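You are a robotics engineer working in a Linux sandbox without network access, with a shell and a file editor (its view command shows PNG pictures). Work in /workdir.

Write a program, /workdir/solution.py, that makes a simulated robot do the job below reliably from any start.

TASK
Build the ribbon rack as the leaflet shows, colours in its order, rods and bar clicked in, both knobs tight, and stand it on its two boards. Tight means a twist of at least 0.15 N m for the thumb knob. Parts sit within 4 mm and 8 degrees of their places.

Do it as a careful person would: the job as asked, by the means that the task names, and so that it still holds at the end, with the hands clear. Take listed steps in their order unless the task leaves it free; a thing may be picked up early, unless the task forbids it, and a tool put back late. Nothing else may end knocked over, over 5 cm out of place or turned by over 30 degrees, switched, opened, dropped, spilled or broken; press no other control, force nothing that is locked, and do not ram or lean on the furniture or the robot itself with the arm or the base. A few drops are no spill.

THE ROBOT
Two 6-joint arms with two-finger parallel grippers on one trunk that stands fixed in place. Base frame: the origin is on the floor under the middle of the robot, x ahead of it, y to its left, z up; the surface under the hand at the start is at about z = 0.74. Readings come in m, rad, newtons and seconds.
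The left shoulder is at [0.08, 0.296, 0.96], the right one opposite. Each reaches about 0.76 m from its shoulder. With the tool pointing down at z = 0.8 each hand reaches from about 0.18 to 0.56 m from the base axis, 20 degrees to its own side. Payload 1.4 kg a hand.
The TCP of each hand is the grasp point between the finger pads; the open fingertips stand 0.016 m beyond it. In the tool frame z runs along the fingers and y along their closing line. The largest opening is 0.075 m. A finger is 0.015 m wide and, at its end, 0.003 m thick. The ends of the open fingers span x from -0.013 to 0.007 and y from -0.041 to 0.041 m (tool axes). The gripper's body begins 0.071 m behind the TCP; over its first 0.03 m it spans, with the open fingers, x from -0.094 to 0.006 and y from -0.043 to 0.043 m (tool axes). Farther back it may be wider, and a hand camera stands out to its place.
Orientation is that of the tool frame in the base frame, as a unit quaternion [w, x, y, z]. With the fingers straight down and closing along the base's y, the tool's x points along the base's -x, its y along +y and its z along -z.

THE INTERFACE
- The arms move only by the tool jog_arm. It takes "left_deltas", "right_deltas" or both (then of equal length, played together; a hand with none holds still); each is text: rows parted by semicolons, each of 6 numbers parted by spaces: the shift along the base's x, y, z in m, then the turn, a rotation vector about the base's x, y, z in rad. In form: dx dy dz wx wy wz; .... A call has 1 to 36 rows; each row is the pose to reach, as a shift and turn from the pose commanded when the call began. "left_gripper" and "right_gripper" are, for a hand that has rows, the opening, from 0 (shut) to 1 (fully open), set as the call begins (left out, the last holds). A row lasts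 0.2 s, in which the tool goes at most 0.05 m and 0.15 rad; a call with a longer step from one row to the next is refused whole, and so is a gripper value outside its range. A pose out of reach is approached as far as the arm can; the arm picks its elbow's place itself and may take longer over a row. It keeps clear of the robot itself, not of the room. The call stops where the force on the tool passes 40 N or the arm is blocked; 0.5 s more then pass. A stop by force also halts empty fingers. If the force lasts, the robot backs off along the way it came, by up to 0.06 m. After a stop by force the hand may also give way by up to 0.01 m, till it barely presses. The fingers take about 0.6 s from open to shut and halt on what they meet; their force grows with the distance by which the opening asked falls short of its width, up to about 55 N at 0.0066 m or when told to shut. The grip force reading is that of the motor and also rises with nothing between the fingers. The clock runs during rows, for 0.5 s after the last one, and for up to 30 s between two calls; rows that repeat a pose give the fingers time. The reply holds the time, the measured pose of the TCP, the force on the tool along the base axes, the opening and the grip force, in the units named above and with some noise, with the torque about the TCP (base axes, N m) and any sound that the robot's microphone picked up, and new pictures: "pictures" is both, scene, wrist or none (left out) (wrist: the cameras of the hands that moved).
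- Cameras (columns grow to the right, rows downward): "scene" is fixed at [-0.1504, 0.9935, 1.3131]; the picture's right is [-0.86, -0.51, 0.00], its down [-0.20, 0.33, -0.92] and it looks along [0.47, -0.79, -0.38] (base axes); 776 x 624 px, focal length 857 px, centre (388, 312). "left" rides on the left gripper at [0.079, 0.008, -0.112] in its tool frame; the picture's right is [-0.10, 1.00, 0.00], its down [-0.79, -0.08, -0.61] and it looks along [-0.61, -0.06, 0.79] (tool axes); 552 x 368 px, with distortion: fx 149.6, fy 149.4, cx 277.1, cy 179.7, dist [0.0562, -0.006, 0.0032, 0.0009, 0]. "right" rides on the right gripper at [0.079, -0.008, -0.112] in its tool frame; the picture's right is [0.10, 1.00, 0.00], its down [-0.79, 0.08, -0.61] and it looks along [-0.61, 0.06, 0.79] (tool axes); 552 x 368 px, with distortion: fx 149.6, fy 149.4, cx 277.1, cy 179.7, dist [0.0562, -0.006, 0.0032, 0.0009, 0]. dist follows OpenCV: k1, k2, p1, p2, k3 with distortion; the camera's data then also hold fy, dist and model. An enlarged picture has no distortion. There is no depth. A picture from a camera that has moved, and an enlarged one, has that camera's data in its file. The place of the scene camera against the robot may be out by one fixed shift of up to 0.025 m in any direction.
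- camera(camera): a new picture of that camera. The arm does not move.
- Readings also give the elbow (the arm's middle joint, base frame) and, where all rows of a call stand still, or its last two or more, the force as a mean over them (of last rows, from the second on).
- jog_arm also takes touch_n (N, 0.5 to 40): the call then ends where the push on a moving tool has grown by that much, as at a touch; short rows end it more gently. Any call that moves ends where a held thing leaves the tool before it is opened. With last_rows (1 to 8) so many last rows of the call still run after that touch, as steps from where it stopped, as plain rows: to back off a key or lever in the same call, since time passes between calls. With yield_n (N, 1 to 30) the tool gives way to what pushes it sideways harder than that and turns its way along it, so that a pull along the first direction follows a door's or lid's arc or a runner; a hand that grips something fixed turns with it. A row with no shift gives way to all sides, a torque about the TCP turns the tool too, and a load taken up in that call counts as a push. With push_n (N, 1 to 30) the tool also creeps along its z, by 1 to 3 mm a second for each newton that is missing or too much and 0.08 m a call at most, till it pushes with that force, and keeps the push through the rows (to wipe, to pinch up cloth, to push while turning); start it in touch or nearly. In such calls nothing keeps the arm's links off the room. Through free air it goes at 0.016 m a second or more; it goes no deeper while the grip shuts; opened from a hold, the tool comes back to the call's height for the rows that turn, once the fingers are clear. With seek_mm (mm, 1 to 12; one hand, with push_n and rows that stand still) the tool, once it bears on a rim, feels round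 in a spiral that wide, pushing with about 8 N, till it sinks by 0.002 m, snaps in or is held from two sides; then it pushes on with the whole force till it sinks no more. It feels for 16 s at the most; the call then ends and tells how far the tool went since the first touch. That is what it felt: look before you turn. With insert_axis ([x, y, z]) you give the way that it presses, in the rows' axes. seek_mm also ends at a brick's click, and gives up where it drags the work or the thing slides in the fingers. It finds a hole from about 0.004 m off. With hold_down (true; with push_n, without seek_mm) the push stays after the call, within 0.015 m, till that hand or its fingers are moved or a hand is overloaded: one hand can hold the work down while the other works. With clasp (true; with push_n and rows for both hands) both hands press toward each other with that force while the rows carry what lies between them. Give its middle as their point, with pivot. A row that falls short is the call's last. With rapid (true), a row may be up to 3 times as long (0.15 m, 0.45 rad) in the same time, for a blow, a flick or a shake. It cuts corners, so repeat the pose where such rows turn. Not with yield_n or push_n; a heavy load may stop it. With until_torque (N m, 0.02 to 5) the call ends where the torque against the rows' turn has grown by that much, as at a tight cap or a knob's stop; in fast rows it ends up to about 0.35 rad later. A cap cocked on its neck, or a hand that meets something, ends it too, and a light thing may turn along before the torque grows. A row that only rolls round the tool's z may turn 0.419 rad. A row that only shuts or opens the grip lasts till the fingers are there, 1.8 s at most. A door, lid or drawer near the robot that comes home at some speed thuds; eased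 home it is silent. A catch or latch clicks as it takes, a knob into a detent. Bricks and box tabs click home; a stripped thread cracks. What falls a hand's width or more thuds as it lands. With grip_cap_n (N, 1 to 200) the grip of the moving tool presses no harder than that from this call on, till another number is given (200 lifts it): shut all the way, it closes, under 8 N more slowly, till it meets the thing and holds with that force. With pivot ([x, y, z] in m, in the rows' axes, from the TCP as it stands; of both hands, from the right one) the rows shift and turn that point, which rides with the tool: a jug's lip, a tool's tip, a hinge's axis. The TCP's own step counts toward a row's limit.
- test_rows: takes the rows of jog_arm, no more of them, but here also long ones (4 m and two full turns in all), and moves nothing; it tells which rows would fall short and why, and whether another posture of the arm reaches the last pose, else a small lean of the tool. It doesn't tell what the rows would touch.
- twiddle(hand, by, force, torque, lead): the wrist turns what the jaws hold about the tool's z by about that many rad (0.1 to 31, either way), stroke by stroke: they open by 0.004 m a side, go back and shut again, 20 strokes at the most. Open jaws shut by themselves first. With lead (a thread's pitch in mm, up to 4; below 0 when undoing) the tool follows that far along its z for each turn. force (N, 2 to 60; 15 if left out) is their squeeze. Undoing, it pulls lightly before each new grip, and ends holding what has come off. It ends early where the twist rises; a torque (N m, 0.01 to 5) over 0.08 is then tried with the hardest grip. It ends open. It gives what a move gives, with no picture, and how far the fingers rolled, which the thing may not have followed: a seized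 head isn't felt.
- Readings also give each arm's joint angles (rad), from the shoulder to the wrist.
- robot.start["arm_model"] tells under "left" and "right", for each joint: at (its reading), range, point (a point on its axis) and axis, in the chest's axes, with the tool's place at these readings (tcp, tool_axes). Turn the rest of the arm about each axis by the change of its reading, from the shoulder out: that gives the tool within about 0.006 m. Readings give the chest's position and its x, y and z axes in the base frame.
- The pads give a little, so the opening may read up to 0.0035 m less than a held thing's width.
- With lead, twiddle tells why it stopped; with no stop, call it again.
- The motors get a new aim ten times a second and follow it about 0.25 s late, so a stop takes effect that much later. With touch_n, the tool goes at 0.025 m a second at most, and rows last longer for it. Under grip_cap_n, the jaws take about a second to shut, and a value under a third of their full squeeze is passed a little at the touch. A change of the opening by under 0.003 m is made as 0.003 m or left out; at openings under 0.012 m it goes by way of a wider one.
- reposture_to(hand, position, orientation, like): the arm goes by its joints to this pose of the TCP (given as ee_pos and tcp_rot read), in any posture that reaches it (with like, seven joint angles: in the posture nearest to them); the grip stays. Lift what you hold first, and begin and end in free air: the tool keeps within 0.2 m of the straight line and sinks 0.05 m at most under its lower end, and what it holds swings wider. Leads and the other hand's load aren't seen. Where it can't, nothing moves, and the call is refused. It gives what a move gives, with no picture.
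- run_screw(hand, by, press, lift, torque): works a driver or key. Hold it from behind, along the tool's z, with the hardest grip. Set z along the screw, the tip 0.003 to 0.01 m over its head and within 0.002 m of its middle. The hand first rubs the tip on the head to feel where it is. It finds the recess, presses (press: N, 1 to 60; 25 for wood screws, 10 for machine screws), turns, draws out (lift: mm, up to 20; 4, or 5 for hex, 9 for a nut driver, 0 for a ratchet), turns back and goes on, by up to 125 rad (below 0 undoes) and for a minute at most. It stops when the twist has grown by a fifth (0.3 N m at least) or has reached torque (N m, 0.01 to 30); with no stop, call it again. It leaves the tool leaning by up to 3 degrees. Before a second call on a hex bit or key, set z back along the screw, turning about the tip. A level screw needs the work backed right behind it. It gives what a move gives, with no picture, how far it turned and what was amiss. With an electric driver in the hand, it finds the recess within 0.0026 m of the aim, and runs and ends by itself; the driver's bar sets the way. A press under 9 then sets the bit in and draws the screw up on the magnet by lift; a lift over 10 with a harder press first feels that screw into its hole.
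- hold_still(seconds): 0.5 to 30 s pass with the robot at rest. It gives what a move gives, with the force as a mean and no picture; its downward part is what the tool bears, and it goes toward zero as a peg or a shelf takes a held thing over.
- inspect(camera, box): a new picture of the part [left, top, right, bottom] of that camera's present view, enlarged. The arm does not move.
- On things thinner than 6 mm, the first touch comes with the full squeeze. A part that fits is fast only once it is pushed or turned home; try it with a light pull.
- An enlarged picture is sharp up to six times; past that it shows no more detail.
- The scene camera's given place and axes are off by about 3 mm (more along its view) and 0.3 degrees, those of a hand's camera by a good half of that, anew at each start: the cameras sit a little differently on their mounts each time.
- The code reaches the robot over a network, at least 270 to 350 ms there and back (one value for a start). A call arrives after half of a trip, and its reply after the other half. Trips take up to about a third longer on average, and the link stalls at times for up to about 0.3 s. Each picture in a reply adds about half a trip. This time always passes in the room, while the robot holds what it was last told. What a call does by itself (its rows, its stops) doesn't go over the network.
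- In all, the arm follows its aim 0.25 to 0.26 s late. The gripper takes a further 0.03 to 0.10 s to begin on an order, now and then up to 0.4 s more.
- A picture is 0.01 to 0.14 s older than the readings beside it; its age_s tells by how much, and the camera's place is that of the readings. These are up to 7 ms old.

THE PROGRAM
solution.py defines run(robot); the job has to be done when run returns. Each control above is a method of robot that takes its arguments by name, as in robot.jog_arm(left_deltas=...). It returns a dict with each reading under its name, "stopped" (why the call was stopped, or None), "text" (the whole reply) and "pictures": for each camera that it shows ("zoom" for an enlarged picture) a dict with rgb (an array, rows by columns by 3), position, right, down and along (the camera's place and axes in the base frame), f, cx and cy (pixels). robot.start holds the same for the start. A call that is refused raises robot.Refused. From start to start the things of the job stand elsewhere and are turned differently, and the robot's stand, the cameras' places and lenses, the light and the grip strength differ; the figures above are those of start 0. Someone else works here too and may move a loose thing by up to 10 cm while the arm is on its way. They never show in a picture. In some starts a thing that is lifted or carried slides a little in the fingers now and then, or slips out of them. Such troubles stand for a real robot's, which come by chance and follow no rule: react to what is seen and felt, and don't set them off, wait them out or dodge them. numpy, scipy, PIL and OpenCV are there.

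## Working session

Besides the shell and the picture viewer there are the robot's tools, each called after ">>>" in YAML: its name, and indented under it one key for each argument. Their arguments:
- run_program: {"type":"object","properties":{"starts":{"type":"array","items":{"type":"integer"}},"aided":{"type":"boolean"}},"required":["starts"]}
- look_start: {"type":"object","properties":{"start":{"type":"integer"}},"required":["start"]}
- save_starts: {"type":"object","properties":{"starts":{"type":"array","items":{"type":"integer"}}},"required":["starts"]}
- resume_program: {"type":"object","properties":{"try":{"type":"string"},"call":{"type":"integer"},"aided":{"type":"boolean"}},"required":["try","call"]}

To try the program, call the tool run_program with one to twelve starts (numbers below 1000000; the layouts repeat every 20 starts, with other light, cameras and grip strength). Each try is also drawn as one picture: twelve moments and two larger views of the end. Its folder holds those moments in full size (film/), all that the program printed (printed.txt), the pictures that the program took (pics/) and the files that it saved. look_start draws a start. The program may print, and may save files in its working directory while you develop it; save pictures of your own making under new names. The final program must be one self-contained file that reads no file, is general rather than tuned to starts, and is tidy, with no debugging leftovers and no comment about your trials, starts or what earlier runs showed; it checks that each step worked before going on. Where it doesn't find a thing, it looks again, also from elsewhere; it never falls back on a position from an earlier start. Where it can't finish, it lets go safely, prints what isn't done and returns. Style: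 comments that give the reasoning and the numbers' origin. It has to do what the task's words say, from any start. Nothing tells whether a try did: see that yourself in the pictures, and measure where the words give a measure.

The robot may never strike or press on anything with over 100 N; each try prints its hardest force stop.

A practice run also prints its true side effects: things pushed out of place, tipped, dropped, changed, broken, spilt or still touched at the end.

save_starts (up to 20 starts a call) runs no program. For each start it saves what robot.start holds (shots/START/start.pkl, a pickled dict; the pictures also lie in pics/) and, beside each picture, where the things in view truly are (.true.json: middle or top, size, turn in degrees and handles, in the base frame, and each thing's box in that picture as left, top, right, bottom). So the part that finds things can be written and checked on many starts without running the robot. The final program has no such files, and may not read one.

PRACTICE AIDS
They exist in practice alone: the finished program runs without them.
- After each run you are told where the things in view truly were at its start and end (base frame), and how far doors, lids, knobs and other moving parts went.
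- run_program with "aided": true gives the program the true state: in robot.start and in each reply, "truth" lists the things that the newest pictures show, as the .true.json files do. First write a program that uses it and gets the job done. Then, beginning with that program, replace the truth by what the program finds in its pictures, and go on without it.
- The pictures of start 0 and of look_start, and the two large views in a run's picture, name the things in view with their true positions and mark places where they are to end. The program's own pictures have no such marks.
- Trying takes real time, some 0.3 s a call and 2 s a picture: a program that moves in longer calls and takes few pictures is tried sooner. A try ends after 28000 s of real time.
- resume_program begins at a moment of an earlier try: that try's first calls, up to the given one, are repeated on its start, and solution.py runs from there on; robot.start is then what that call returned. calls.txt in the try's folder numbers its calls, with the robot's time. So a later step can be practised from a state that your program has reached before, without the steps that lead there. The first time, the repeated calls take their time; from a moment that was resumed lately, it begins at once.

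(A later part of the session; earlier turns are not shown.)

```bash
cd /workdir && cat src/a_head.py src/b_belief.py src/c_shapes.py
```

```text
"""Builds the ribbon rack and stands it up.

The arms' readings are off by degrees and millimetres, while the fits allow about one millimetre. So every part is
matched edge by edge in enlarged pictures of the hand cameras, and one Kalman filter learns from these matches where
the parts are, how they lie in the fingers and how each arm's readings err.
"""
import cv2
import numpy as np
from scipy.linalg import block_diag
from scipy.ndimage import gaussian_filter1d, map_coordinates
from scipy.spatial import ConvexHull
from scipy.spatial.transform import Rotation

MM = 0.001
DEG = np.pi / 180
UP = np.array([0.0, 0.0, 1.0])
TABLE = 0.74            # given; an error in it is taken up by the arms' estimated offsets
TRAY = TABLE + 4 * MM   # floor of both trays


class Trouble(Exception):
    """A step could not be done, even after trying again."""


# ---------------------------------------------------------------------------------------------------------------------
# Poses are 4 x 4 matrices. A twist is a small shift and turn (6 numbers) along the base axes.

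def turn(vector):
    return Rotation.from_rotvec(vector).as_matrix()


def turn_of(matrix):
    return Rotation.from_matrix(matrix).as_rotvec()


def pose(position=(0, 0, 0), axes=None):
    result = np.eye(4)
    result[:3, 3] = position
    if axes is not None:
        result[:3, :3] = axes
    return result


def inverse(frame):
    return pose(-frame[:3, :3].T @ frame[:3, 3], frame[:3, :3].T)


def put(frame, points):
    return np.asarray(points) @ frame[:3, :3].T + frame[:3, 3]


def nudged(frame, twist):
    return pose(frame[:3, 3] + twist[:3], turn(twist[3:]) @ frame[:3, :3])


def shifted(frame, shift):
    return pose(frame[:3, 3] + shift, frame[:3, :3])


def twist_between(start, end):
    return np.r_[end[:3, 3] - start[:3, 3], turn_of(end[:3, :3] @ start[:3, :3].T)]


def lever(offset):
    """Matrix that restates a twist for a point that lies `offset` away."""
    result = np.eye(6)
    result[:3, 3:] = np.cross(np.eye(3), offset).T
    return result


def squared_up(matrix):
    """Nearest true rotation to a matrix of rounded axes."""
    left, _, right = np.linalg.svd(matrix)
    return left @ right


def unit(vectors):
    return vectors / np.maximum(np.linalg.norm(vectors, axis=-1, keepdims=True), 1e-12)


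def wrapped(angle):
    return (angle + np.pi) % (2 * np.pi) - np.pi


def yaw_of(direction):
    return np.arctan2(direction[1], direction[0])


def angle_between(a, b):
    return np.arctan2(np.linalg.norm(np.cross(a, b)), np.dot(a, b))


def swing(start, end):
    """Shortest rotation that takes one direction to another."""
    return turn(unit(np.cross(start, end)) * angle_between(start, end))


def tool_axes(yaw, pitch=0.0):
    """Fingers down, camera looking toward `yaw`; `pitch` leans the fingertips that way."""
    return turn(yaw * UP) @ turn([0, -pitch, 0]) @ np.diag([-1.0, 1.0, -1.0])


def doubt(across, along, tilt, spin):
    """Standard deviations of a pose in its own axes: mm across and along its z, degrees across and about its z."""
    return np.array([across * MM, across * MM, along * MM, tilt * DEG, tilt * DEG, spin * DEG])


# ---------------------------------------------------------------------------------------------------------------------
# What is known, and how well.

class Belief:
    """Kalman filter over the errors of all its members, which keep their own best estimates."""

    def __init__(self):
        self.cov = np.zeros((0, 0))
        self.members = []

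    def enrol(self, member, sigma):
        """Makes room for a member's errors, and tells where."""
        self.cov = block_diag(self.cov, np.diag(np.square(sigma)))
        self.members.append(member)
        return slice(len(self.cov) - len(sigma), len(self.cov))

    def learn(self, observe):
        """Takes in a measurement. `observe` gives, at the present estimates, how the errors move the measured
        quantity, the measurement's inverse covariance, and that times what the estimates miss. First corrections are
        too large for one straight step, so it is repeated."""
        total = np.zeros(len(self.cov))
        for _ in range(3):
            sway, weight, pull = observe()
            spread = self.cov @ sway.T
            gain = spread @ np.linalg.inv(np.eye(len(pull)) + weight @ sway @ spread)
            step = gain @ (pull + weight @ sway @ total) - total
            total += step
            for member in self.members:
                member.correct(step[member.slot])
        self.cov -= gain @ weight @ spread.T
        self.cov = (self.cov + self.cov.T) / 2


class Frame:
    """An uncertain pose that rides on a parent: an arm, another frame, or the table (None)."""

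    def __init__(self, belief, parent=None, local=None, sigma=np.zeros(6)):
        self.belief = belief
        self.parent = parent
        self.local = pose() if local is None else local
        self.slot = belief.enrol(self, sigma)

    @property
    def pose(self):
        return self.local if self.parent is None else self.parent.pose @ self.local

    @property
    def position(self):
        return self.pose[:3, 3]

    @property
    def axis(self):
        return self.pose[:3, 2]

    def sway(self, point):
        """How the filter's errors move this frame, as a twist at `point`."""
        result = np.zeros((6, len(self.belief.cov))) if self.parent is None else self.parent.sway(point)
        here = self.pose
        result[:, self.slot] += lever(point - here[:3, 3]) @ np.kron(np.eye(2), here[:3, :3])
        return result

    def correct(self, step):
        self.local = self.local @ pose(step[:3], turn(step[3:]))

    def loosen(self, sigma):
        """It may have moved by about this much since it was last seen."""
        self.belief.cov[self.slot, self.slot] += np.diag(np.square(sigma))

    def assume(self, parent, local, sigma):
        """Forgets the estimate and starts from this one."""
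        self.parent, self.local = parent, local
        self.belief.cov[self.slot, :] = 0
        self.belief.cov[:, self.slot] = 0
        self.loosen(sigma)

    def attach(self, parent):
        """Rides on another parent from now on; what is known of its pose carries over."""
        here = self.pose
        sway = self.sway(here[:3, 3])
        if parent is not None:
            sway -= parent.sway(here[:3, 3])
        change = np.eye(len(self.belief.cov))
        change[self.slot] = np.kron(np.eye(2), here[:3, :3].T) @ sway
        self.belief.cov = change @ self.belief.cov @ change.T
        self.parent, self.local = parent, here if parent is None else inverse(parent.pose) @ here


# ---------------------------------------------------------------------------------------------------------------------
# The parts' shapes, measured in enlarged pictures. z runs along the rods.

# Paint: hue in degrees, its tolerance, and the least saturation (about two thirds of what the part shows).
PAINTS = {"teal": (185, 22, 0.26), "wood": (31, 11, 0.25), "red": (-2, 13, 0.40), "orange": (22, 10, 0.42),
          "yellow": (48, 11, 0.45), "green": (133, 26, 0.26), "blue": (225, 16, 0.38), "purple": (269, 20, 0.30),
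          "pink": (333, 14, 0.24)}

# Boards: origin under the middle, x toward the square-cornered edge that they stand on, y away from the bar.
BOARD_WIDTH, BOARD_LENGTH, BOARD_THICK = 58 * MM, 172 * MM, 14 * MM
HOLES = {name: np.array([-3, y, 0]) * MM for name, y in (("bar", -68), ("middle", -16), ("far", 50))}
# Rods and bar: origin at the lower shoulder, which comes to rest on the teal board.
TENON, SPAN, STUD, PIN = 12 * MM, 92 * MM, 25 * MM, 12 * MM
ROLL_RADIUS = 26 * MM
ROLL_HEIGHTS = {"red": 18 * MM, "orange": 22 * MM, "yellow": 24 * MM, "green": 26 * MM,
                "purple": 26 * MM, "blue": 24 * MM, "pink": 22 * MM, "black": 18 * MM}
KNOB_RADIUS, KNOB_HEIGHT = 12.6 * MM, 15 * MM

EDGE_STEP = 1 * MM
# One row for each point on an edge. `out` leads off the painted face; `border` tells that the paint ends there.
EDGE = np.dtype([("at", float, 3), ("along", float, 3), ("out", float, 3), ("paint", "U8"), ("border", bool)])


def edges(at, along, out, paint, border=True):
    result = np.zeros(len(at), EDGE)
    result["at"], result["along"], result["out"], result["paint"], result["border"] = at, along, out, paint, border
    return result


def circle(radius, centre=(0, 0), start=0.0, sweep=2 * np.pi):
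    count = int(max(24, radius * sweep / EDGE_STEP))
    angles = start + sweep * (np.arange(count) + 0.5) / count
    return np.asarray(centre)[:2] + radius * np.c_[np.cos(angles), np.sin(angles)]


def screens(planes, eye, points):
    """Which points a convex body hides from the eye. It is given by its planes: normal . x + offset <= 0 inside."""
    at_eye = planes[:, :3] @ eye + planes[:, 3]
    closing = at_eye - (points @ planes[:, :3].T + planes[:, 3])
    share = at_eye / np.where(np.abs(closing) < 1e-12, 1e-12, closing)
    enter = np.where(closing >= 0, share, 0).max(axis=1)
    leave = np.where(closing < 0, share, 1).min(axis=1)
    return np.maximum(enter, 0) < np.minimum(leave, 1)


class Prism:
    """A convex outline (anticlockwise) drawn out along z. `rims` tells whether its lower and upper rim show clearly."""

    def __init__(self, outline, low, high, paint, rims=(True, True)):
        self.low, self.high, self.paint, self.rims = low, high, paint, rims
        self.corners = np.c_[outline, np.zeros(len(outline))]
        sides = np.roll(self.corners, -1, axis=0) - self.corners
        self.normals = np.cross(unit(sides), UP)
        counts = np.maximum(1, np.round(np.linalg.norm(sides, axis=1) / EDGE_STEP)).astype(int)
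        self.side = np.repeat(np.arange(len(sides)), counts)
        shares = np.concatenate([(np.arange(count) + 0.5) / count for count in counts])
        self.rim = self.corners[self.side] + shares[:, None] * sides[self.side]
        offsets = -(self.normals * self.corners).sum(axis=1)
        self.planes = np.r_[np.c_[self.normals, offsets], [[0, 0, 1, -high], [0, 0, -1, low]]]

    def edges(self, eye):
        facing = (self.normals * (eye - self.corners)).sum(axis=1) > 0
        front, out = facing[self.side], self.normals[self.side]
        found = []
        for height, way, clear in ((self.low, -1, self.rims[0]), (self.high, 1, self.rims[1])):
            face_seen = (eye[2] - height) * way > 0
            rim = edges(self.rim + height * UP, np.cross(UP, out), out if face_seen else way * UP, self.paint,
                        front != face_seen)
            found.append(rim[clear & (front | face_seen)])
        heights = np.arange(self.low + EDGE_STEP / 2, self.high, EDGE_STEP)[:, None]
        for corner in np.flatnonzero(facing != np.roll(facing, 1)):
            out = unit(self.normals[corner] + self.normals[corner - 1])
            found.append(edges(self.corners[corner] + heights * UP, UP, out, self.paint))
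        return np.concatenate(found)


class Marking:
    """Edges that hide nothing: a ring on a face, or a traced line."""

    planes = None

    def __init__(self, points, seen_from=None):
        self.points, self.seen_from = points, seen_from

    def edges(self, eye):
        if self.seen_from is None:
            return self.points
        # A face that is seen at a grazing angle shows its markings too squashed to use.
        return self.points[unit(eye - self.points["at"]) @ self.seen_from > 0.2]


def drum(radius, low, high, paint, rims=(True, True)):
    return Prism(circle(radius), low, high, paint, rims)


def ring(radius, height, paint, painted_inside, centre=(0, 0), face=1):
    flat = circle(radius, centre)
    out = unit(np.c_[flat - np.asarray(centre)[:2], np.zeros(len(flat))])
    points = edges(np.c_[flat, np.full(len(flat), height)], np.cross(UP, out), out if painted_inside else -out, paint)
    return Marking(points, face * UP)


def board_shape(paint, bore):
    x, y, wide, tight = BOARD_WIDTH / 2, BOARD_LENGTH / 2, 24 * MM, 11.6 * MM
    outline = np.r_[[[x, -y], [x, y]], circle(wide, (wide - x, y - wide), np.pi / 2, np.pi / 2),
                    circle(tight, (tight - x, tight - y), np.pi, np.pi / 2)]
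    # The paint ends at the foot of each hole's 1 mm chamfer.
    holes = [ring(bore, BOARD_THICK - 1 * MM, paint, False, centre) for centre in HOLES.values()]
    return [Prism(outline, 0, BOARD_THICK, paint)] + holes


def rod_shape(paint, radius, tip):
    chamfer = 1.2 * MM
    return [drum(4 * MM, chamfer - TENON, 0, paint, (True, False)),
            drum(radius, 0, SPAN - chamfer, paint),
            drum(3 * MM, SPAN, SPAN + tip - chamfer, "metal", (False, False)),
            drum(3 * MM - chamfer, SPAN + tip - chamfer / 2, SPAN + tip, "metal", (False, True))]


def roll_shape(colour):
    height = ROLL_HEIGHTS[colour]
    # Each face is a coloured ring between a cream hub and a cream rim.
    faces = [ring(radius, z, colour, inside, face=face) for radius, inside in ((11 * MM, False), (24 * MM, True))
             for z, face in ((height, 1), (0, -1))]
    return [drum(25.2 * MM, 2 * MM, height - 2 * MM, colour, (False, False))] + faces


def knob_shape():
    return [drum(KNOB_RADIUS, 3 * MM, KNOB_HEIGHT, "red")]


class Part(Frame):
    """A frame with a shape. It takes part in pictures only once it has been found."""

    def __init__(self, belief, name, shape, paint):
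        super().__init__(belief)
        self.name, self.shape, self.paint = name, shape, paint
        self.found = False

    def edges(self, eye):
        """The edges that face the eye, in base axes."""
        here = self.pose
        result = np.concatenate([piece.edges(put(inverse(here), eye)) for piece in self.shape])
        result["at"] = put(here, result["at"])
        result["along"] = result["along"] @ here[:3, :3].T
        result["out"] = result["out"] @ here[:3, :3].T
        return result

    def hides(self, eye, points, margin):
        """Which points lie behind this part, grown by `margin`."""
        back = inverse(self.pose)
        eye, points = put(back, eye), put(back, points)
        hidden = np.zeros(len(points), bool)
        for piece in self.shape:
            if piece.planes is not None:
                hidden |= screens(piece.planes - [0, 0, 0, margin], eye, points)
        return hidden
```

```bash
cd /workdir && cat src/d_vision.py src/f_find.py
```

```text
# ---------------------------------------------------------------------------------------------------------------------
# Pictures, and matching parts in them.

def soft(value, limit, width):
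    """A soft test of value > limit."""
    return np.clip((value - limit) / width + 0.5, 0, 1)


def sample(image, pixels):
    """Values between the pixels; a pixel's middle lies at half coordinates."""
    return map_coordinates(image, [pixels[..., 1] - 0.5, pixels[..., 0] - 0.5], order=1, mode="nearest")


def white_balance(rgb):
    """Gains that make the table grey: it is the bright, nearly colourless area in the picture's upper half."""
    upper = rgb[:len(rgb) // 2].reshape(-1, 3).astype(np.float32)
    bright = upper.max(axis=1)
    table = (bright > np.percentile(bright, 60)) & (upper.min(axis=1) > 0.7 * bright)
    white = np.median(upper[table], axis=0) if table.any() else np.ones(3)
    return (white.mean() / white).astype(np.float32)


class Lens:
    """Maps points in a camera's own axes to pixels and back."""

    def __init__(self, data):
        self.focal = np.array([data["f"], data.get("fy", data["f"])])
        self.centre = np.array([data["cx"], data["cy"]])
        self.distortion = np.array(data.get("dist", np.zeros(5)), float)
        self.size = np.array(data["rgb"].shape[1::-1])

    def distort(self, flat):
        k1, k2, p1, p2, k3 = self.distortion
        x, y = flat[..., 0], flat[..., 1]
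        r2 = x * x + y * y
        bulge = 1 + np.minimum(r2, 5) * (k1 + np.minimum(r2, 5) * (k2 + np.minimum(r2, 5) * k3))
        return np.stack([x * bulge + 2 * p1 * x * y + p2 * (r2 + 2 * x * x),
                         y * bulge + p1 * (r2 + 2 * y * y) + 2 * p2 * x * y], axis=-1)

    def project(self, points):
        return self.distort(points[..., :2] / np.maximum(points[..., 2:], 1e-3)) * self.focal + self.centre

    def rays(self, pixels):
        target = (np.asarray(pixels, float) - self.centre) / self.focal
        flat = target.copy()
        for _ in range(8):
            flat += 0.9 * (target - self.distort(flat))
        return np.concatenate([flat, np.ones(flat.shape[:-1] + (1,))], axis=-1)


class Picture:
    """One picture of a hand's camera. It is valid until that arm moves."""

    def __init__(self, data, camera, gains):
        self.lens, self.camera = Lens(data), camera
        self.rgb = data["rgb"].astype(np.float32) * gains
        self.hsv = cv2.cvtColor(cv2.GaussianBlur(self.rgb, (0, 0), 0.8) / 255, cv2.COLOR_RGB2HSV)
        self.white = np.percentile(self.hsv[..., 2], 90)
        self.cache = {}

    def project(self, points):
        return self.lens.project(put(inverse(self.camera.pose), points))

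    def on_level(self, pixels, height):
        """Where the pixels' rays meet a level plane (far away for rays that do not)."""
        rays = self.lens.rays(pixels) @ self.camera.pose[:3, :3].T
        eye = self.camera.position
        return eye + rays * ((height - eye[2]) / np.minimum(rays[..., 2:], -1e-3))

    def paint(self, name):
        """How well each pixel fits a paint, from 0 to 1."""
        if name not in self.cache:
            hue, saturation, value = np.moveaxis(self.hsv, 2, 0)
            if name == "black":
                self.cache[name] = soft(0.4 * self.white, value, 0.15 * self.white)
            else:
                middle, tolerance, least = PAINTS[name]
                off = np.abs((hue - middle + 180) % 360 - 180)
                self.cache[name] = (soft(tolerance, off, 6) * soft(saturation, least, 0.1)
                                    * soft(value, 0.16 * self.white, 0.05))
        return self.cache[name]

    def grain(self, blur):
        """Edge strength by direction (xx, xy, yy), capped so that faint edges count nearly as much as bold ones."""
        if blur not in self.cache:
            smooth = cv2.GaussianBlur(self.rgb, (0, 0), 1.2)
            dx, dy = (cv2.Sobel(smooth, -1, a, b, scale=0.125) for a, b in ((1, 0), (0, 1)))
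            tensor = np.stack([(dx * dx).sum(2), (dx * dy).sum(2), (dy * dy).sum(2)], axis=2)
            tensor /= tensor[..., :1] + tensor[..., 2:] + 16
            self.cache[blur] = cv2.GaussianBlur(tensor, (0, 0), blur)
        return self.cache[blur]

    def painted(self, points, inside, outside):
        """How well the pixels on both sides of edges fit their paint. Bare metal may look like anything."""
        result = np.ones(inside.shape[:-1])
        for name in set(points["paint"]) - {"metal"}:
            these, fit = points["paint"] == name, self.paint(name)
            border = points["border"][these, None]
            result[these] = sample(fit, inside[these]) * (1 - 0.7 * border * sample(fit, outside[these]))
        return result


class Outline:
    """A part's visible edges in a picture, and how they move with a twist of the part."""

    SPACING = 4     # pixels between edge points; closer ones would tell nothing new

    def __init__(self, picture, part, others):
        eye, origin = picture.camera.position, part.position
        points = part.edges(eye)
        pixels = picture.project(points["at"])
        keep = np.all((pixels > 4) & (pixels < picture.lens.size - 4), axis=1)
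        points, pixels = points[keep], pixels[keep]
        cells = np.c_[np.floor(pixels / self.SPACING), points["border"]]
        keep = np.sort(np.unique(cells, axis=0, return_index=True)[1])
        points = points[keep]
        # A part's own pieces are shrunk and the sight lines ended early, so that an edge does not hide itself.
        short = points["at"] + 2.5 * MM * unit(eye - points["at"])
        hidden = part.hides(eye, short, -0.2 * MM)
        for other in others:
            if other is not part:
                hidden |= other.hides(eye, short, 0.6 * MM)
        points = points[~hidden]
        pixels, step = picture.project(points["at"]), 0.1 * MM
        by_shift = np.stack([picture.project(points["at"] + step * e) - pixels for e in np.eye(3)], axis=2) / step
        by_turn = np.cross((points["at"] - origin)[:, None, :], by_shift)
        along = unit(np.einsum("nij,nj->ni", by_shift, points["along"]))
        normals = np.c_[along[:, 1], -along[:, 0]]
        normals *= np.sign(np.einsum("ni,nij,nj->n", normals, by_shift, points["out"]))[:, None]
        # Two edges that run side by side a few pixels apart would be mistaken for each other.
        across, lengthwise = (np.abs(axes @ pixels.T - (axes * pixels).sum(axis=1)[:, None])
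                              for axes in (normals, along))
        parallel = np.abs(normals @ normals.T) > 0.97
        keep = ~(parallel & (across > 0.8) & (across < 3.5) & (lengthwise < self.SPACING)).any(axis=1)
        self.points, self.pixels, self.normals = points[keep], pixels[keep], normals[keep]
        self.motion = np.concatenate([by_shift, by_turn], axis=2)[keep]
        self.slopes = np.einsum("ni,nij->nj", self.normals, self.motion)
        # Points along a long side all say the same; those on ends, corners and holes are worth more. An edge between
        # two faces of one paint shows only in some light.
        worth = (parallel & (across < 4))[keep].sum(axis=1) ** -0.6 * np.where(self.points["border"], 1, 0.2)
        self.worth = worth / max(worth.sum(), 1e-9)

    def rate(self, picture, twists, blur):
        """A rough score for each of many twists."""
        few = np.searchsorted(np.cumsum(self.worth), (np.arange(100) + 0.5) / 100)
        normals = self.normals[few, None]
        pixels = self.pixels[few, None] + np.einsum("nij,mj->nmi", self.motion[few], twists)
        column, row = np.moveaxis(np.clip(pixels, 0, picture.lens.size - 1).astype(int), 2, 0)
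        tensor = picture.grain(blur)[row, column]
        x, y = normals[..., 0], normals[..., 1]
        across = tensor[..., 0] * x * x + 2 * tensor[..., 1] * x * y + tensor[..., 2] * y * y
        gap = (1.5 + blur / 2) * normals
        return (across * (0.1 + picture.painted(self.points[few], pixels - gap, pixels + gap))).mean(axis=0)

    def roughly(self, picture, spread):
        """The best twist within a covariance, by sampling ever more closely round the best samples."""
        random = np.random.default_rng(0)
        values, vectors = np.linalg.eigh(spread)
        root = vectors * np.sqrt(np.maximum(values, 0))
        reach = np.sqrt(np.mean(np.square(self.slopes @ root).sum(axis=1)))
        best, scale = np.zeros((1, 6)), 1.3
        while True:
            blur = int(np.clip(reach * scale / 4, 1, 6))
            trials = best[random.integers(len(best), size=500)] + scale * random.normal(size=(500, 6))
            trials = np.r_[best, trials]
            scores = self.rate(picture, trials @ root.T, blur) * np.exp(-np.square(trials).sum(axis=1) / 150)
            best, scale = trials[np.argsort(-scores)[:8]], scale / 2.2
            if reach * scale < 0.7:
                return root @ best[0]

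    def measure(self, picture, window):
        """For each point: how far off along its normal the edge really is, and how sure that is."""
        steps = np.arange(-window - 4, window + 4.1, 0.5)
        normals = self.normals[:, None]
        line = self.pixels[:, None] + steps[None, :, None] * normals
        sideways = normals[..., ::-1] * [1, -1]
        profile = np.stack([sum(sample(picture.rgb[..., c], line + k * sideways) for k in (-1, 0, 1)) / 3
                            for c in range(3)], axis=2)
        slope = 2 * np.linalg.norm(gaussian_filter1d(profile, 1.6, axis=1, order=1), axis=2)
        peak = (slope >= np.roll(slope, 1, axis=1)) & (slope > np.roll(slope, -1, axis=1)) & (np.abs(steps) <= window)
        sure = peak * soft(slope, 3, 4) * picture.painted(self.points, line - 2.5 * normals, line + 2.5 * normals)
        pick = (sure * np.sqrt(slope) * np.exp(-np.square(steps / window))).argmax(axis=1)
        pick = np.clip(pick, 5, len(steps) - 6)
        rows = np.arange(len(pick))
        # The lens blurs light, not the picture's gamma-coded values: the edge is the middle of the step in light.
        light = (profile[rows[:, None], pick[:, None] + np.arange(-5, 6)] / 255) ** 2.2
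        rise = np.maximum(np.einsum("nsc,nc->ns", np.diff(light, axis=1), light[:, -1] - light[:, 0]), 0) ** 2
        middle = rise @ (np.arange(10) - 4.5) / np.maximum(rise.sum(axis=1), 1e-20) / 2
        return steps[pick] + middle, sure[rows, pick]


class Match:
    """Fits one part in one picture, starting from the estimate. Nothing is changed until `accept`."""

    EDGE_NOISE = 0.35                           # pixels
    INDEPENDENT = 40                            # neighbouring points share their errors: count at most this many
    FLOOR = doubt(0.12, 0.12, 0.08, 0.08)       # the shapes and the lens are known no better

    def __init__(self, picture, part, others, search=None):
        self.part, self.camera, self.quality, self.count = part, picture.camera, 0.0, 0
        start, sway = part.local, self.sway()
        self.spread = sway @ part.belief.cov @ sway.T + np.diag(self.FLOOR ** 2)
        self.twist = np.zeros(6)
        spread = self.spread
        if search is not None:
            spread = np.linalg.inv(np.linalg.inv(spread) + np.diag(search ** -2.0))
        base, carrier = part.pose, pose() if part.parent is None else part.parent.pose
        try:
            for window in (None, 5, 3, 2):
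                part.local = inverse(carrier) @ nudged(base, self.twist)
                self.outline = Outline(picture, part, others)
                self.count = len(self.outline.points)
                if self.count < 10:
                    self.quality = 0.0
                    return
                if window is None:
                    self.twist = self.outline.roughly(picture, spread)
                else:
                    self.refine(picture, window)
        finally:
            part.local = start
        self.pose = nudged(base, self.twist)

    def refine(self, picture, window):
        offsets, sure = self.outline.measure(picture, window)
        # A seventh unknown takes up how much wider or narrower the blur makes the whole part look.
        slopes = np.c_[self.outline.slopes, np.ones(self.count)]
        offsets = offsets + slopes[:, :6] @ self.twist
        prior = np.zeros((7, 7))
        prior[:6, :6], prior[6, 6] = np.linalg.inv(self.spread), 0.25 ** -2
        solution = np.r_[self.twist, 0]
        for tolerance in np.geomspace(window, max(0.8, window / 3), 6):
            self.misses = offsets - slopes @ solution
            weights = sure / (1 + np.square(self.misses / tolerance)) ** 2
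            weights *= min(1, self.INDEPENDENT / max(weights.sum(), 1e-9)) / self.EDGE_NOISE ** 2
            weight, pull = slopes.T @ (weights[:, None] * slopes), slopes.T @ (weights * offsets)
            solution = np.linalg.solve(weight + prior, pull)
        self.twist = solution[:6]
        share = weight[:6, 6] / (weight[6, 6] + prior[6, 6])
        self.weight, self.pull = weight[:6, :6] - np.outer(share, weight[6, :6]), pull[:6] - share * pull[6]
        self.hits = (sure > 0.25) & (np.abs(self.misses) < 1.2)
        self.quality = self.hits @ self.outline.worth
        self.surprise = np.sqrt(self.twist @ prior[:6, :6] @ self.twist)

    def sway(self):
        return self.part.sway(self.part.position) - self.camera.sway(self.part.position)

    def accept(self):
        # What was measured is the part's pose against the camera, so it moves along as the camera's is corrected.
        damping = np.linalg.inv(np.eye(6) + self.weight @ np.diag(self.FLOOR ** 2))
        weight, slope = damping @ self.weight, damping @ (self.pull - self.weight @ self.twist)
        from_base = inverse(self.camera.pose)

        def observe():
            change = self.camera.pose @ from_base
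            back = np.kron(np.eye(2), change[:3, :3].T)
            return back @ self.sway(), weight, slope + weight @ back @ twist_between(self.part.pose, change @ self.pose)

        self.part.belief.learn(observe)
# ---------------------------------------------------------------------------------------------------------------------
# Finding the parts and keeping track of them.

def overlap(first, second):
    """Share of their joint area that the convex hulls of two sets of pixels have in common."""
    first, second = (cv2.convexHull(points.astype(np.float32)) for points in (first, second))
    common = cv2.intersectConvexConvex(first, second)[0]
    return common / max(cv2.contourArea(first) + cv2.contourArea(second) - common, 1)


class Bench:
    """The arms and the parts."""

    GOOD = 0.6      # share of a part's visible edges that must be found in a picture

    def __init__(self, robot):
        self.robot, self.belief = robot, Belief()
        belief = self.belief
        self.left, self.right = Arm(robot, belief, "left"), Arm(robot, belief, "right")
        self.base = Part(belief, "teal board", board_shape("teal", 4.5 * MM), "teal")
        self.lid = Part(belief, "closing board", board_shape("wood", 4 * MM), "wood")
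        self.bar = Part(belief, "guide bar", rod_shape("metal", 5.5 * MM, PIN), "metal")
        self.rods = [Part(belief, "rod", rod_shape("wood", 6 * MM, STUD), "wood") for _ in range(2)]
        self.rolls = {colour: Part(belief, colour + " roll", roll_shape(colour), colour) for colour in ROLL_HEIGHTS}
        self.knobs = [Part(belief, "knob", knob_shape(), "red") for _ in range(2)]
        self.parts = [self.base, self.lid, self.bar, *self.rods, *self.rolls.values(), *self.knobs]

    def solids(self):
        hands = [part for arm in (self.left, self.right) for part in arm.fingers + [arm.palm]]
        return hands + [part for part in self.parts if part.found]

    def see(self, picture, part, search=None):
        """Learns from the part's look in a picture, if it is about where it is thought to be."""
        match = Match(picture, part, self.solids(), search)
        if match.quality < self.GOOD:
            return False
        match.accept()
        return True

    def look(self, arm, *parts, also=()):
        """One picture enlarged on the parts; tells for each whether it was seen."""
        picture = arm.picture(np.concatenate([part.edges(arm.camera.position)["at"] for part in parts]))
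        seen = [self.see(picture, part) for part in parts]
        for part in also:
            self.see(picture, part)
        return seen

    def guesses(self, picture, part):
        """Poses of a loose part that would explain a patch of its paint, the likeliest first."""
        if part is self.bar:
            # Bare metal has no colour to go by, but the tray's three sockets are evenly spaced in a row.
            first, second = (rod.pose for rod in self.rods)
            return [shifted(a, a[:3, 3] - b[:3, 3]) for a, b in ((first, second), (second, first))]
        foot, middle = {self.base: (TABLE, 12 * MM), self.lid: (TRAY, 12 * MM)}.get(part, (TRAY, 14 * MM))
        if part in self.rods:
            foot, middle = TRAY + 2 * MM + TENON, SPAN / 2
        count, labels = cv2.connectedComponents((picture.paint(part.paint) > 0.5).astype(np.uint8))
        rated = []
        for label in np.flatnonzero(np.bincount(labels.ravel()) >= 15)[1:]:
            pixels = np.argwhere(labels == label)[:, ::-1] + 0.5
            flat = picture.on_level(pixels, foot + middle)[:, :2]
            centre, size, angle = cv2.minAreaRect(flat.astype(np.float32))
            if part in self.rods:
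                centre = picture.on_level(pixels.mean(axis=0), foot + middle)[:2]
            taken = any(other.found and other.paint == part.paint and other is not part
                        and np.linalg.norm(other.position[:2] - centre) < 20 * MM for other in self.parts)
            if taken or not (0.12 < centre[0] < 0.68 and -0.7 < centre[1] < 0.47):
                continue
            yaw = angle * DEG + (np.pi / 2 if size[0] > size[1] else 0)
            for flip in (0, np.pi) if part in (self.base, self.lid) else (0,):
                part.local = pose([*centre, foot], turn((yaw + flip) * UP))
                points = part.edges(picture.camera.position)
                drawn = picture.project(points["at"][points["paint"] == part.paint])
                rated.append((overlap(pixels, drawn), part.local))
        return [guess for share, guess in sorted(rated, key=lambda pair: -pair[0])[:4] if share > 0.25]

    def spot(self, arm, overview, part):
        """Looks for a loose part anywhere in an overview, and checks each guess in an enlarged picture."""
        sigma = doubt(40, 2.5 if part in self.knobs else 0.5, 1 if part in self.rods + [self.bar] else 0.2, 30)
        part.found = False
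        part.assume(None, pose(), sigma)
        guesses = self.guesses(overview, part)
        while guesses:
            # Guesses in one place differ only in their turn, and are judged in one picture.
            near = [np.linalg.norm(guess[:3, 3] - guesses[0][:3, 3]) < 5 * MM for guess in guesses]
            part.local = guesses[0]
            picture, matches = arm.picture(part.edges(arm.camera.position)["at"], margin=14), []
            for guess in (guess for guess, here in zip(guesses, near) if here):
                part.local = guess
                matches.append((Match(picture, part, self.solids(), doubt(7, 7, 5, 5)), guess))
            match, part.local = max(matches, key=lambda pair: pair[0].quality)
            if match.quality >= self.GOOD:
                match.accept()
                part.found = True
                return True
            guesses = [guess for guess, here in zip(guesses, near) if not here]
        return False
```

```bash
cd /workdir && cat src/e_arm.py src/z_dev.py build.py replay.py mont.py
```

```text
# ---------------------------------------------------------------------------------------------------------------------
# The arms.

OPENING = 75 * MM


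class Block:
    """A convex piece of a hand. It hides things and can bump into them."""

    def __init__(self, corners):
        self.corners = np.asarray(corners, float)
        self.planes = np.unique(ConvexHull(self.corners).equations.round(9), axis=0)

    def edges(self, eye):
        return np.zeros(0, EDGE)


def taper(*sections):
    """A block through rectangles (z, x from, x to, y from, y to) in mm, in tool axes."""
    return Block([np.array([x, y, z]) * MM for z, x0, x1, y0, y1 in sections for x in (x0, x1) for y in (y0, y1)])


def finger_blocks(side):
    """A finger, from its pad outward; `side` is +1 or -1. Its shape is traced from the hand's own pictures."""
    return [taper((17, -7, 5.5, 0, 3 * side), (-14, -28, 6, 0, 8.5 * side)),
            taper((-14, -28, 6, 0, 8.5 * side), (-62, -75, 6, 0, 33 * side))]


def finger_trace(side):
    """The edges of an open fingertip that its camera sees against the table."""
    lines = []
    for start, end, out in (((4.7, 3.3, 12.5), (4.7, 7.2, -10), (0, 1, 0)), ((2.5, 0, 17.7), (-5, 0, 17.7), (0, 0, 1))):
        start, end = np.array([start, end]) * [1, side, 1] * MM
        points = np.linspace(start, end, 24)
        lines.append(edges(points + [0, side * OPENING / 2, 0], unit(end - start), np.multiply(out, [1, side, 1]),
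                           "black"))
    return Marking(np.concatenate(lines))


def camera_pose(data):
    return pose(data["position"], squared_up(np.c_[data["right"], data["down"], data["along"]]))


PALM = taper((-62, -94, 6, -75, 75), (-101, -94, 6, -75, 75))


class Arm:
    """One arm: what it reads, how those readings err, and its moves. All poses given to it are true poses."""

    JOINTS = [0, 1, 3, 4, 5, 6]         # the third of the seven readings is no real joint
    # The errors: each joint's zero, the shoulder's place, the sag of the four loaded joints, and a rest that changes
    # from move to move.
    ZEROS, SHOULDER, SAG, REST = slice(0, 6), slice(6, 12), slice(12, 16), slice(16, 22)
    DRIFT = doubt(0.8, 0.8, 0.2, 0.2)
    STIFFNESS = np.array([80, 80, 80, 10, 10, 10])      # N m per rad, from the force read against the lag
    PLAY = doubt(0.4, 0.2, 0.06, 0.08)      # the gears' play, at each move

    def __init__(self, robot, belief, side):
        self.robot, self.belief, self.side = robot, belief, side
        model, chest = robot.start["arm_model"][side], np.array(robot.start["chest position"])
        self.zero, self.limits, self.points, axes = (np.array(model[key], float)[self.JOINTS]
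                                                     for key in ("at", "range", "point", "axis"))
        self.points, self.axes = self.points + chest, unit(axes)
        self.tool = pose(model["tcp"] + chest, squared_up(np.array(model["tool_axes"]).T))
        self.errors = np.zeros(22)
        self.slot = belief.enrol(self, np.r_[[2.2 * DEG] * 6, doubt(5, 5, 0.6, 0.6), [0.6 * DEG] * 4, self.DRIFT])
        self.fingers = [Part(belief, "finger", finger_blocks(sign), "black") for sign in (1, -1)]
        self.palm = Part(belief, "palm", [PALM], "black")
        self.tips = Part(belief, "fingertips", [finger_trace(1), finger_trace(-1)], "black")
        for part in self.fingers + [self.palm, self.tips]:
            part.parent = self
        self.angles, self.held, self.shots = self.zero, None, 1
        self.read(robot.start)
        self.command, self.droop = self.reading, np.zeros(6)
        data = robot.start["pictures"][side]
        self.mount = inverse(self.reading) @ camera_pose(data)
        self.camera = Frame(belief, self, self.mount, doubt(1.5, 3, 0.2, 0.2))
        self.lens, self.gains = Lens(data), white_balance(data["rgb"])

    def read(self, reply):
        w, x, y, z = reply[self.side + "_tcp_rot"]
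        self.reading = pose(reply[self.side + "_ee_pos"], Rotation.from_quat([x, y, z, w]).as_matrix())
        self.width = reply[self.side + "_gripper_width"]
        self.force = np.array(reply[self.side + "_wrist_force"])
        self.torque = np.array(reply[self.side + "_torque"])
        angles = np.array(reply[self.side + "_joint angles"])[self.JOINTS]
        # The changing rest is forgotten as the joints move on, over about a quarter of a radian.
        moved = np.linalg.norm(angles - self.angles)
        kept = np.exp(-moved / 0.25)
        rest = slice(self.slot.start + self.REST.start, self.slot.stop)
        self.errors[self.REST] *= kept
        self.belief.cov[rest, :] *= kept
        self.belief.cov[:, rest] *= kept
        self.belief.cov[rest, rest] += np.diag(self.DRIFT ** 2 * (1 - kept ** 2) + self.PLAY ** 2 * min(1, moved / 0.005))
        self.angles = angles
        for finger, sign in zip(self.fingers, (1, -1)):
            finger.local = pose([0, sign * self.width / 2, 0])
        self.correct(0)

    def correct(self, step):
        self.errors += step
        self.pose, self.by_error = self.truly(self.reading, self.angles)

    def sway(self, point):
        result = np.zeros((6, len(self.belief.cov)))
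        result[:, self.slot] = lever(point - self.pose[:3, 3]) @ self.by_error
        return result

    def kinematics(self, angles):
        """The tool's pose at these joint angles, and its twist for each joint."""
        chain, axes, points = pose(), [], []
        for axis, point, spin in zip(self.axes, self.points, turn(self.axes * (angles - self.zero)[:, None])):
            axes.append(chain[:3, :3] @ axis)
            points.append(put(chain, point))
            chain = chain @ pose(point - spin @ point, spin)
        tool = chain @ self.tool
        return tool, np.c_[np.cross(axes, tool[:3, 3] - points), axes].T

    def solve(self, reading, angles):
        """Joint angles for a reading, and how far the joints' limits keep the tool from it."""
        scale = np.array([1, 1, 1, 0.3, 0.3, 0.3])
        for _ in range(25):
            tool, jacobian = self.kinematics(angles)
            miss, jacobian = twist_between(tool, reading) * scale, jacobian * scale[:, None]
            if np.linalg.norm(miss) < 0.05 * MM:
                break
            step = np.linalg.solve(jacobian.T @ jacobian + 1e-5 * np.eye(6), jacobian.T @ miss)
            angles = np.clip(angles + step / max(1, np.abs(step).max() / 0.5), *self.limits.T)
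        return angles, np.linalg.norm(miss)

    def truly(self, reading, angles):
        """The true pose behind a reading, and its twist for each of the errors."""
        nominal, jacobian = self.kinematics(angles)
        load = jacobian[2, 1:5] / 0.3       # the lever of the hand's weight on each joint, in units of 0.3 m
        bent, jacobian = self.kinematics(angles + self.errors[self.ZEROS] + np.r_[0, self.errors[self.SAG] * load, 0])
        tool = bent @ inverse(nominal) @ reading
        from_shoulder = lever(tool[:3, 3] - self.points[0])
        tool = nudged(tool, from_shoulder @ self.errors[self.SHOULDER] + self.errors[self.REST])
        return tool, np.c_[jacobian, from_shoulder, jacobian[:, 1:5] * load, np.eye(6)]

    def reading_for(self, target):
        reading, angles = target @ inverse(self.pose) @ self.reading, self.angles
        for _ in range(3):
            angles = self.solve(reading, angles)[0]
            reading = nudged(reading, twist_between(self.truly(reading, angles)[0], target))
        return reading

    def order(self, control, **arguments):
        reply = getattr(self.robot, control)(**arguments)
        self.read(reply)
        if reply["stopped"] or control == "twiddle":
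            self.command, self.droop = self.reading, np.zeros(6)
        return reply

    def jog(self, commands, opening=None, **options):
        """Plays commanded poses, one to a row. The reply's text is that of all the calls this takes."""
        if opening is not None:
            options[self.side + "_gripper"] = float(np.clip(opening / OPENING, 0, 1))
        text = ""
        for first in range(0, len(commands), 36):
            rows = commands[first:first + 36]
            options[self.side + "_deltas"] = ";".join(
                " ".join(f"{value:.5f}" for value in twist_between(self.command, row)) for row in rows)
            self.command = rows[-1]
            reply = self.order("jog_arm", **options)
            text += reply["text"]
            if reply["stopped"]:
                break
        return {**reply, "text": text}

    def route(self, commands, stride):
        """Rows on straight lines from the present command through these, `stride` to a row."""
        rows = [self.command]
        for command in commands:
            start, leg = rows[-1], twist_between(rows[-1], command)
            count = int(np.ceil(max(np.linalg.norm(leg[:3]) / stride, np.linalg.norm(leg[3:]) / 0.12, 1)))
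            rows += [nudged(start, leg * (row + 1) / count) for row in range(count)]
        return rows[1:]

    def wobble(self, rows, sizes):
        """Rows with a to and fro of all joints (sizes in mrad) laid over them. Dry friction holds a joint up to
        7 mrad off its aim; a wobble that dies away leaves it within about one."""
        shake = self.kinematics(self.solve(rows[-1], self.angles)[0])[1] @ np.array([0.6, 1, -1, 0.8, 0.8, 0.8]) / 1000
        return [nudged(row, shake * size * (-1) ** count) for count, (row, size) in enumerate(zip(rows, sizes))]

    def command_for(self, target):
        return nudged(self.reading_for(target), self.droop)

    def move(self, *targets, stride=30 * MM, exact=False, **options):
        """Goes through true poses. An exact move is for free air only."""
        rows = self.route([self.command_for(target) for target in targets], stride)
        end = rows[-1:]
        if exact:
            rows += end * 2 + self.wobble(end * 8, np.linspace(10, 3, 8))
        reply = self.jog(rows + end * 3, **options)
        if exact and not reply["stopped"]:
            self.droop = twist_between(self.reading, self.command)
        return reply

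    def settle(self, target, within=0.6 * MM, **options):
        """Exact moves until the tool is near enough."""
        for _ in range(3):
            reply = self.move(target, exact=True, **options)
            if reply["stopped"] or np.linalg.norm(twist_between(self.pose, target)[:3]) < within:
                break
        return reply

    def creep(self, target, **options):
        """A slow move that wobbles all the way, so that it keeps to its line and finds a chamfer."""
        rows = self.route([self.command_for(target)], 2 * MM)
        rows = self.wobble(rows + rows[-1:] * 6, [8] * len(rows) + [8, 7, 6, 5, 4, 3]) + rows[-1:] * 2
        return self.jog(rows, **options)

    def press(self, force, point=None):
        """Pushes with a force on what the tool touches; no force lets off. The joints are springs, so this is done by
        aiming each of them as far beyond its place as its share of the load needs. Aiming the tool straight into the
        work would also push sideways, by about a third."""
        arm = np.zeros(3) if point is None else point - self.pose[:3, 3]
        torques = self.by_error[:, self.ZEROS].T @ np.r_[force, np.cross(arm, force)]
        beyond = self.kinematics(self.angles + torques / self.STIFFNESS)[0] @ inverse(self.kinematics(self.angles)[0])
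        rows = self.route([nudged(beyond @ self.reading, self.droop)], 4 * MM)
        return self.jog(rows + rows[-1:] * 3)

    def grip(self, opening, **options):
        return self.jog([self.command], opening, **options)

    def picture(self, points=None, margin=10):
        """A picture enlarged on these points (sharp up to six times), or the whole view."""
        for _ in range(4):
            if points is None:
                data = self.robot.camera(camera=self.side)["pictures"][self.side]
            else:
                data = self.robot.inspect(camera=self.side, box=self.box(points, margin))["pictures"]["zoom"]
            # A picture is a little older than the camera's place that comes with it, so the arm has to be at rest.
            mount = inverse(self.reading) @ camera_pose(data)
            if np.linalg.norm(mount[:3, 3] - self.mount[:3, 3]) < 1.5 * MM:
                break
            self.order("hold_still", seconds=0.7)
        self.shots += 1
        self.mount = nudged(self.mount, twist_between(self.mount, mount) / self.shots)
        self.reading = camera_pose(data) @ inverse(self.mount)
        self.correct(0)
        return Picture(data, self.camera, self.gains)

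    def box(self, points, margin):
        size = self.lens.size
        pixels = np.clip(self.lens.project(put(inverse(self.camera.pose), points)), 0, size)
        low, high = pixels.min(axis=0) - margin, pixels.max(axis=0) + margin
        half = size / 2 * np.clip(((high - low) / size).max(), 1 / 6, 0.9)
        middle = np.clip((low + high) / 2, half, size - half)
        return [int(round(value)) for value in np.r_[middle - half, middle + half]]
# ===================== development harness (not part of the final program) =====================
import sys as _sys, types as _types, pickle as _pickle, time as _time, os as _os, traceback as _tb
np.set_printoptions(precision=2, suppress=True, linewidth=220)
_mod = _types.ModuleType('sol'); _sys.modules['sol'] = _mod
for _k, _v in list(globals().items()):
    if isinstance(_v, type) and _v.__module__ == Belief.__module__ and _k != 'Belief':
        _v.__module__ = 'sol'; setattr(_mod, _k, _v)
Belief.__module__ = 'sol'; _mod.Belief = Belief
DEV = _types.SimpleNamespace(n=0, log=[], truth=None, pic=None, out='.', trace=[], job=None, overlay=None, time=0, save=True)

def dbg(*a):
    DEV.trace.append('[%d] ' % DEV.n + ' '.join(str(x) for x in a))

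def _pack(reply):
    r = dict(reply); r['pictures'] = {}
    for k, p in (reply.get('pictures') or {}).items():
        p = dict(p); p['rgb'] = cv2.imencode('.png', np.ascontiguousarray(p['rgb']))[1].tobytes(); r['pictures'][k] = p
    return r

def _unpack(reply):
    r = dict(reply); r['pictures'] = {}
    for k, p in reply['pictures'].items():
        p = dict(p); p['rgb'] = cv2.imdecode(np.frombuffer(p['rgb'], np.uint8), 1); r['pictures'][k] = p
    return r

_KNOWN = ('time', 'left_', 'right_', 'chest', 'left joints', 'right joints', 'truth')
def _extra(text):
    return ' | '.join(l for l in text.split('\n') if l.strip() and not l.startswith(_KNOWN))[:420]

class _Robot:
    def __init__(s, robot):
        s._r = robot; s.start = robot.start; s.Refused = robot.Refused
        DEV.log.append(('start', None, _pack(robot.start))); DEV.truth = robot.start.get('truth')
    def __reduce__(s): return (str, ('robot',))
    def __getattr__(s, name):
        def call(**kw):
            try:
                reply = getattr(s._r, name)(**kw)
            except s.Refused as e:
                DEV.n += 1; DEV.log.append((name, kw, str(e))); dbg(name, 'REFUSED', e); raise
            DEV.n += 1; DEV.log.append((name, kw, _pack(reply)))
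            if reply.get('truth'): DEV.truth = reply['truth']
            if reply.get('pictures'): _flush(); DEV.pic = DEV.n
            if 'left_ee_pos' in reply:
                DEV.time = reply['time']
                h = kw.get('hand') or ('left' if 'left_deltas' in kw else 'right')
                o = {k: (round(v, 3) if isinstance(v, float) else np.round(v, 2).tolist() if isinstance(v, list) else v) for k, v in kw.items() if not k.endswith('deltas') and k != 'hand'}
                d = kw.get(h + '_deltas', '0 0 0 0 0 0').split(';'); last = np.array(d[-1].split(), float)
                dbg('  ~', name[:4], h[0], '%dr' % len(d), (last[:3] * 1e3).round(1), '%.1f°' % np.degrees(np.linalg.norm(last[3:])), o or '', '->', (np.array(reply[h + '_ee_pos']) * 1e3).round(1),
                    'F', np.array(reply[h + '_wrist_force']).round(0), *(('T', np.array(reply[h + '_torque'])) if name == 'twiddle' or abs(np.array(reply[h + '_torque'])).max() > .12 else ()), 'w %.1f' % (reply[h + '_gripper_width'] * 1e3), 't%.0f' % reply['time'], reply['stopped'] or '', _extra(reply['text']))
            return reply
        return call

def _flush():
    if DEV.overlay is not None and DEV.save:
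        cv2.imwrite('%s/v%03d.jpg' % (DEV.out, DEV.pic or 0), DEV.overlay[..., ::-1], [cv2.IMWRITE_JPEG_QUALITY, 88])
    DEV.overlay = None

_match_init, _match_accept = Match.__init__, Match.accept
def _init(s, picture, part, others, *a, **k):
    _match_init(s, picture, part, others, *a, **k); s._pic = picture
    if DEV.overlay is None: DEV.overlay = np.clip(picture.rgb, 0, 255).astype(np.uint8).copy()
    if s.count >= 10:
        for p, h in zip(s.outline.pixels, s.hits):
            cv2.circle(DEV.overlay, tuple(((p - .5) * 16).astype(int).tolist()), 10, (0, 255, 0) if h else (255, 0, 255), -1, cv2.LINE_AA, 4)
        dbg('    match', part.name, 'q %.2f n %d s %.1f' % (s.quality, s.count, s.surprise), 'mm', (s.twist[:3] * 1e3).round(1), 'deg', np.degrees(s.twist[3:]).round(1), 'f %.0f' % picture.lens.focal[0])
    else: dbg('    match', part.name, 'unseen', s.count)
def _accept(s):
    _match_accept(s); dbg('      took', s.part.name, _where(s.part))
    for hook in getattr(DEV, 'hooks', []): hook(s)
Match.__init__, Match.accept = _init, _accept

def _where(f):
    p = f.pose
    return '%s yaw %.1f tilt %.1f' % ((p[:3, 3] * 1e3).round(1), np.degrees(yaw_of(p[:3, 0])), np.degrees(angle_between(p[:3, 2], UP)))

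def checkpoint(job, label):
    dbg('=====', label, 't %.0f cpu %.0f' % (DEV.time, _time.process_time()))
    if DEV.save: _pickle.dump((job, label, DEV.n), open('%s/ck%03d_%s.pkl' % (DEV.out, DEV.n, label), 'wb'))

def restore(path, robot):
    job, label, DEV.n = _pickle.load(open(path, 'rb'))
    job.robot = robot
    for arm in (job.left, job.right): arm.robot = robot
    return job, label

_run = run
def run(robot):
    try:
        _run(_Robot(robot))
    except Exception:
        print(_tb.format_exc()[-1500:]); dbg(_tb.format_exc())
    finally:
        _flush()
        open(DEV.out + '/trace.txt', 'w').write('\n'.join(DEV.trace) + '\n')
        if DEV.save and not getattr(DEV, 'offline', False): _pickle.dump(DEV.log, open('log.pkl', 'wb'))
        print('calls', DEV.n, 'pics', sum(1 for l in DEV.log if isinstance(l[2], dict) and l[2]['pictures']), 'cpu %.0f' % _time.process_time())
import sys,glob,re
# usage: build.py final | dev [extra files...]
mode=sys.argv[1]; files=sorted(glob.glob('src/[a-h]_*.py'))
if mode=='dev': files+=sys.argv[2:]+['src/z_dev.py']
s='\n\n'.join(open(f).read().rstrip('\n')+'\n' for f in files)
if mode=='final': s=''.join(l for l in s.splitlines(True) if not re.match(r'\s*(dbg|checkpoint)\(',l))
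open('solution.py','w').write(s); compile(s,'solution.py','exec'); print(len(s.splitlines()),'lines')
import sys,pickle,os,glob,importlib.util
def load():
    spec=importlib.util.spec_from_file_location('solution','/workdir/solution.py'); S=importlib.util.module_from_spec(spec); spec.loader.exec_module(S); return S
class End(BaseException): pass
class Fake:
    class Refused(Exception): pass
    def __init__(s,S,log,stop=None): s.S=S; s.log=log; s.i=0; s.start=S._unpack(log[0][2]); s.stop=stop or len(log)-1
    def __getattr__(s,name):
        def call(**kw):
            s.i+=1
            if s.i>s.stop: raise End('end of log')
            if s.log[s.i][0]!=name: raise End('diverged at %d: %s vs %s'%(s.i,name,s.log[s.i][0]))
            r=s.log[s.i][2]
            if isinstance(r,str): raise s.Refused(r)
            return s.S._unpack(r)
        return call
def replay(run,stop=None,S=None,save=True):
    S=S or load(); S.DEV.offline=True; S.DEV.out='/workdir/w/rp'; S.DEV.save=save; os.makedirs(S.DEV.out,exist_ok=True)
    if save:
        for f in glob.glob(S.DEV.out+'/*'): os.remove(f)
    try: S.run(Fake(S,pickle.load(open(run+'/log.pkl','rb')),stop))
    except End as e: print(e)
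    return S
if __name__=='__main__': replay(sys.argv[1],int(sys.argv[2]) if len(sys.argv)>2 else None)
import sys
from PIL import Image, ImageDraw
out=sys.argv[1]; cols=int(sys.argv[2]); fs=sys.argv[3:]
ims=[Image.open(f).convert('RGB') for f in fs]
w=min(i.width for i in ims); 
ims=[i.resize((w,int(i.height*w/i.width))) if i.width!=w else i for i in ims]
h=max(i.height for i in ims)
W=Image.new('RGB',(w*cols,h*((len(ims)+cols-1)//cols)))
for j,i in enumerate(ims):
    W.paste(i,((j%cols)*w,(j//cols)*h)); ImageDraw.Draw(W).text(((j%cols)*w+3,(j//cols)*h+3),fs[j].split('/')[-1],fill=(255,255,0))
if W.width>1700: W=W.resize((1700,int(W.height*1700/W.width)),Image.LANCZOS)
W.save(out)
```

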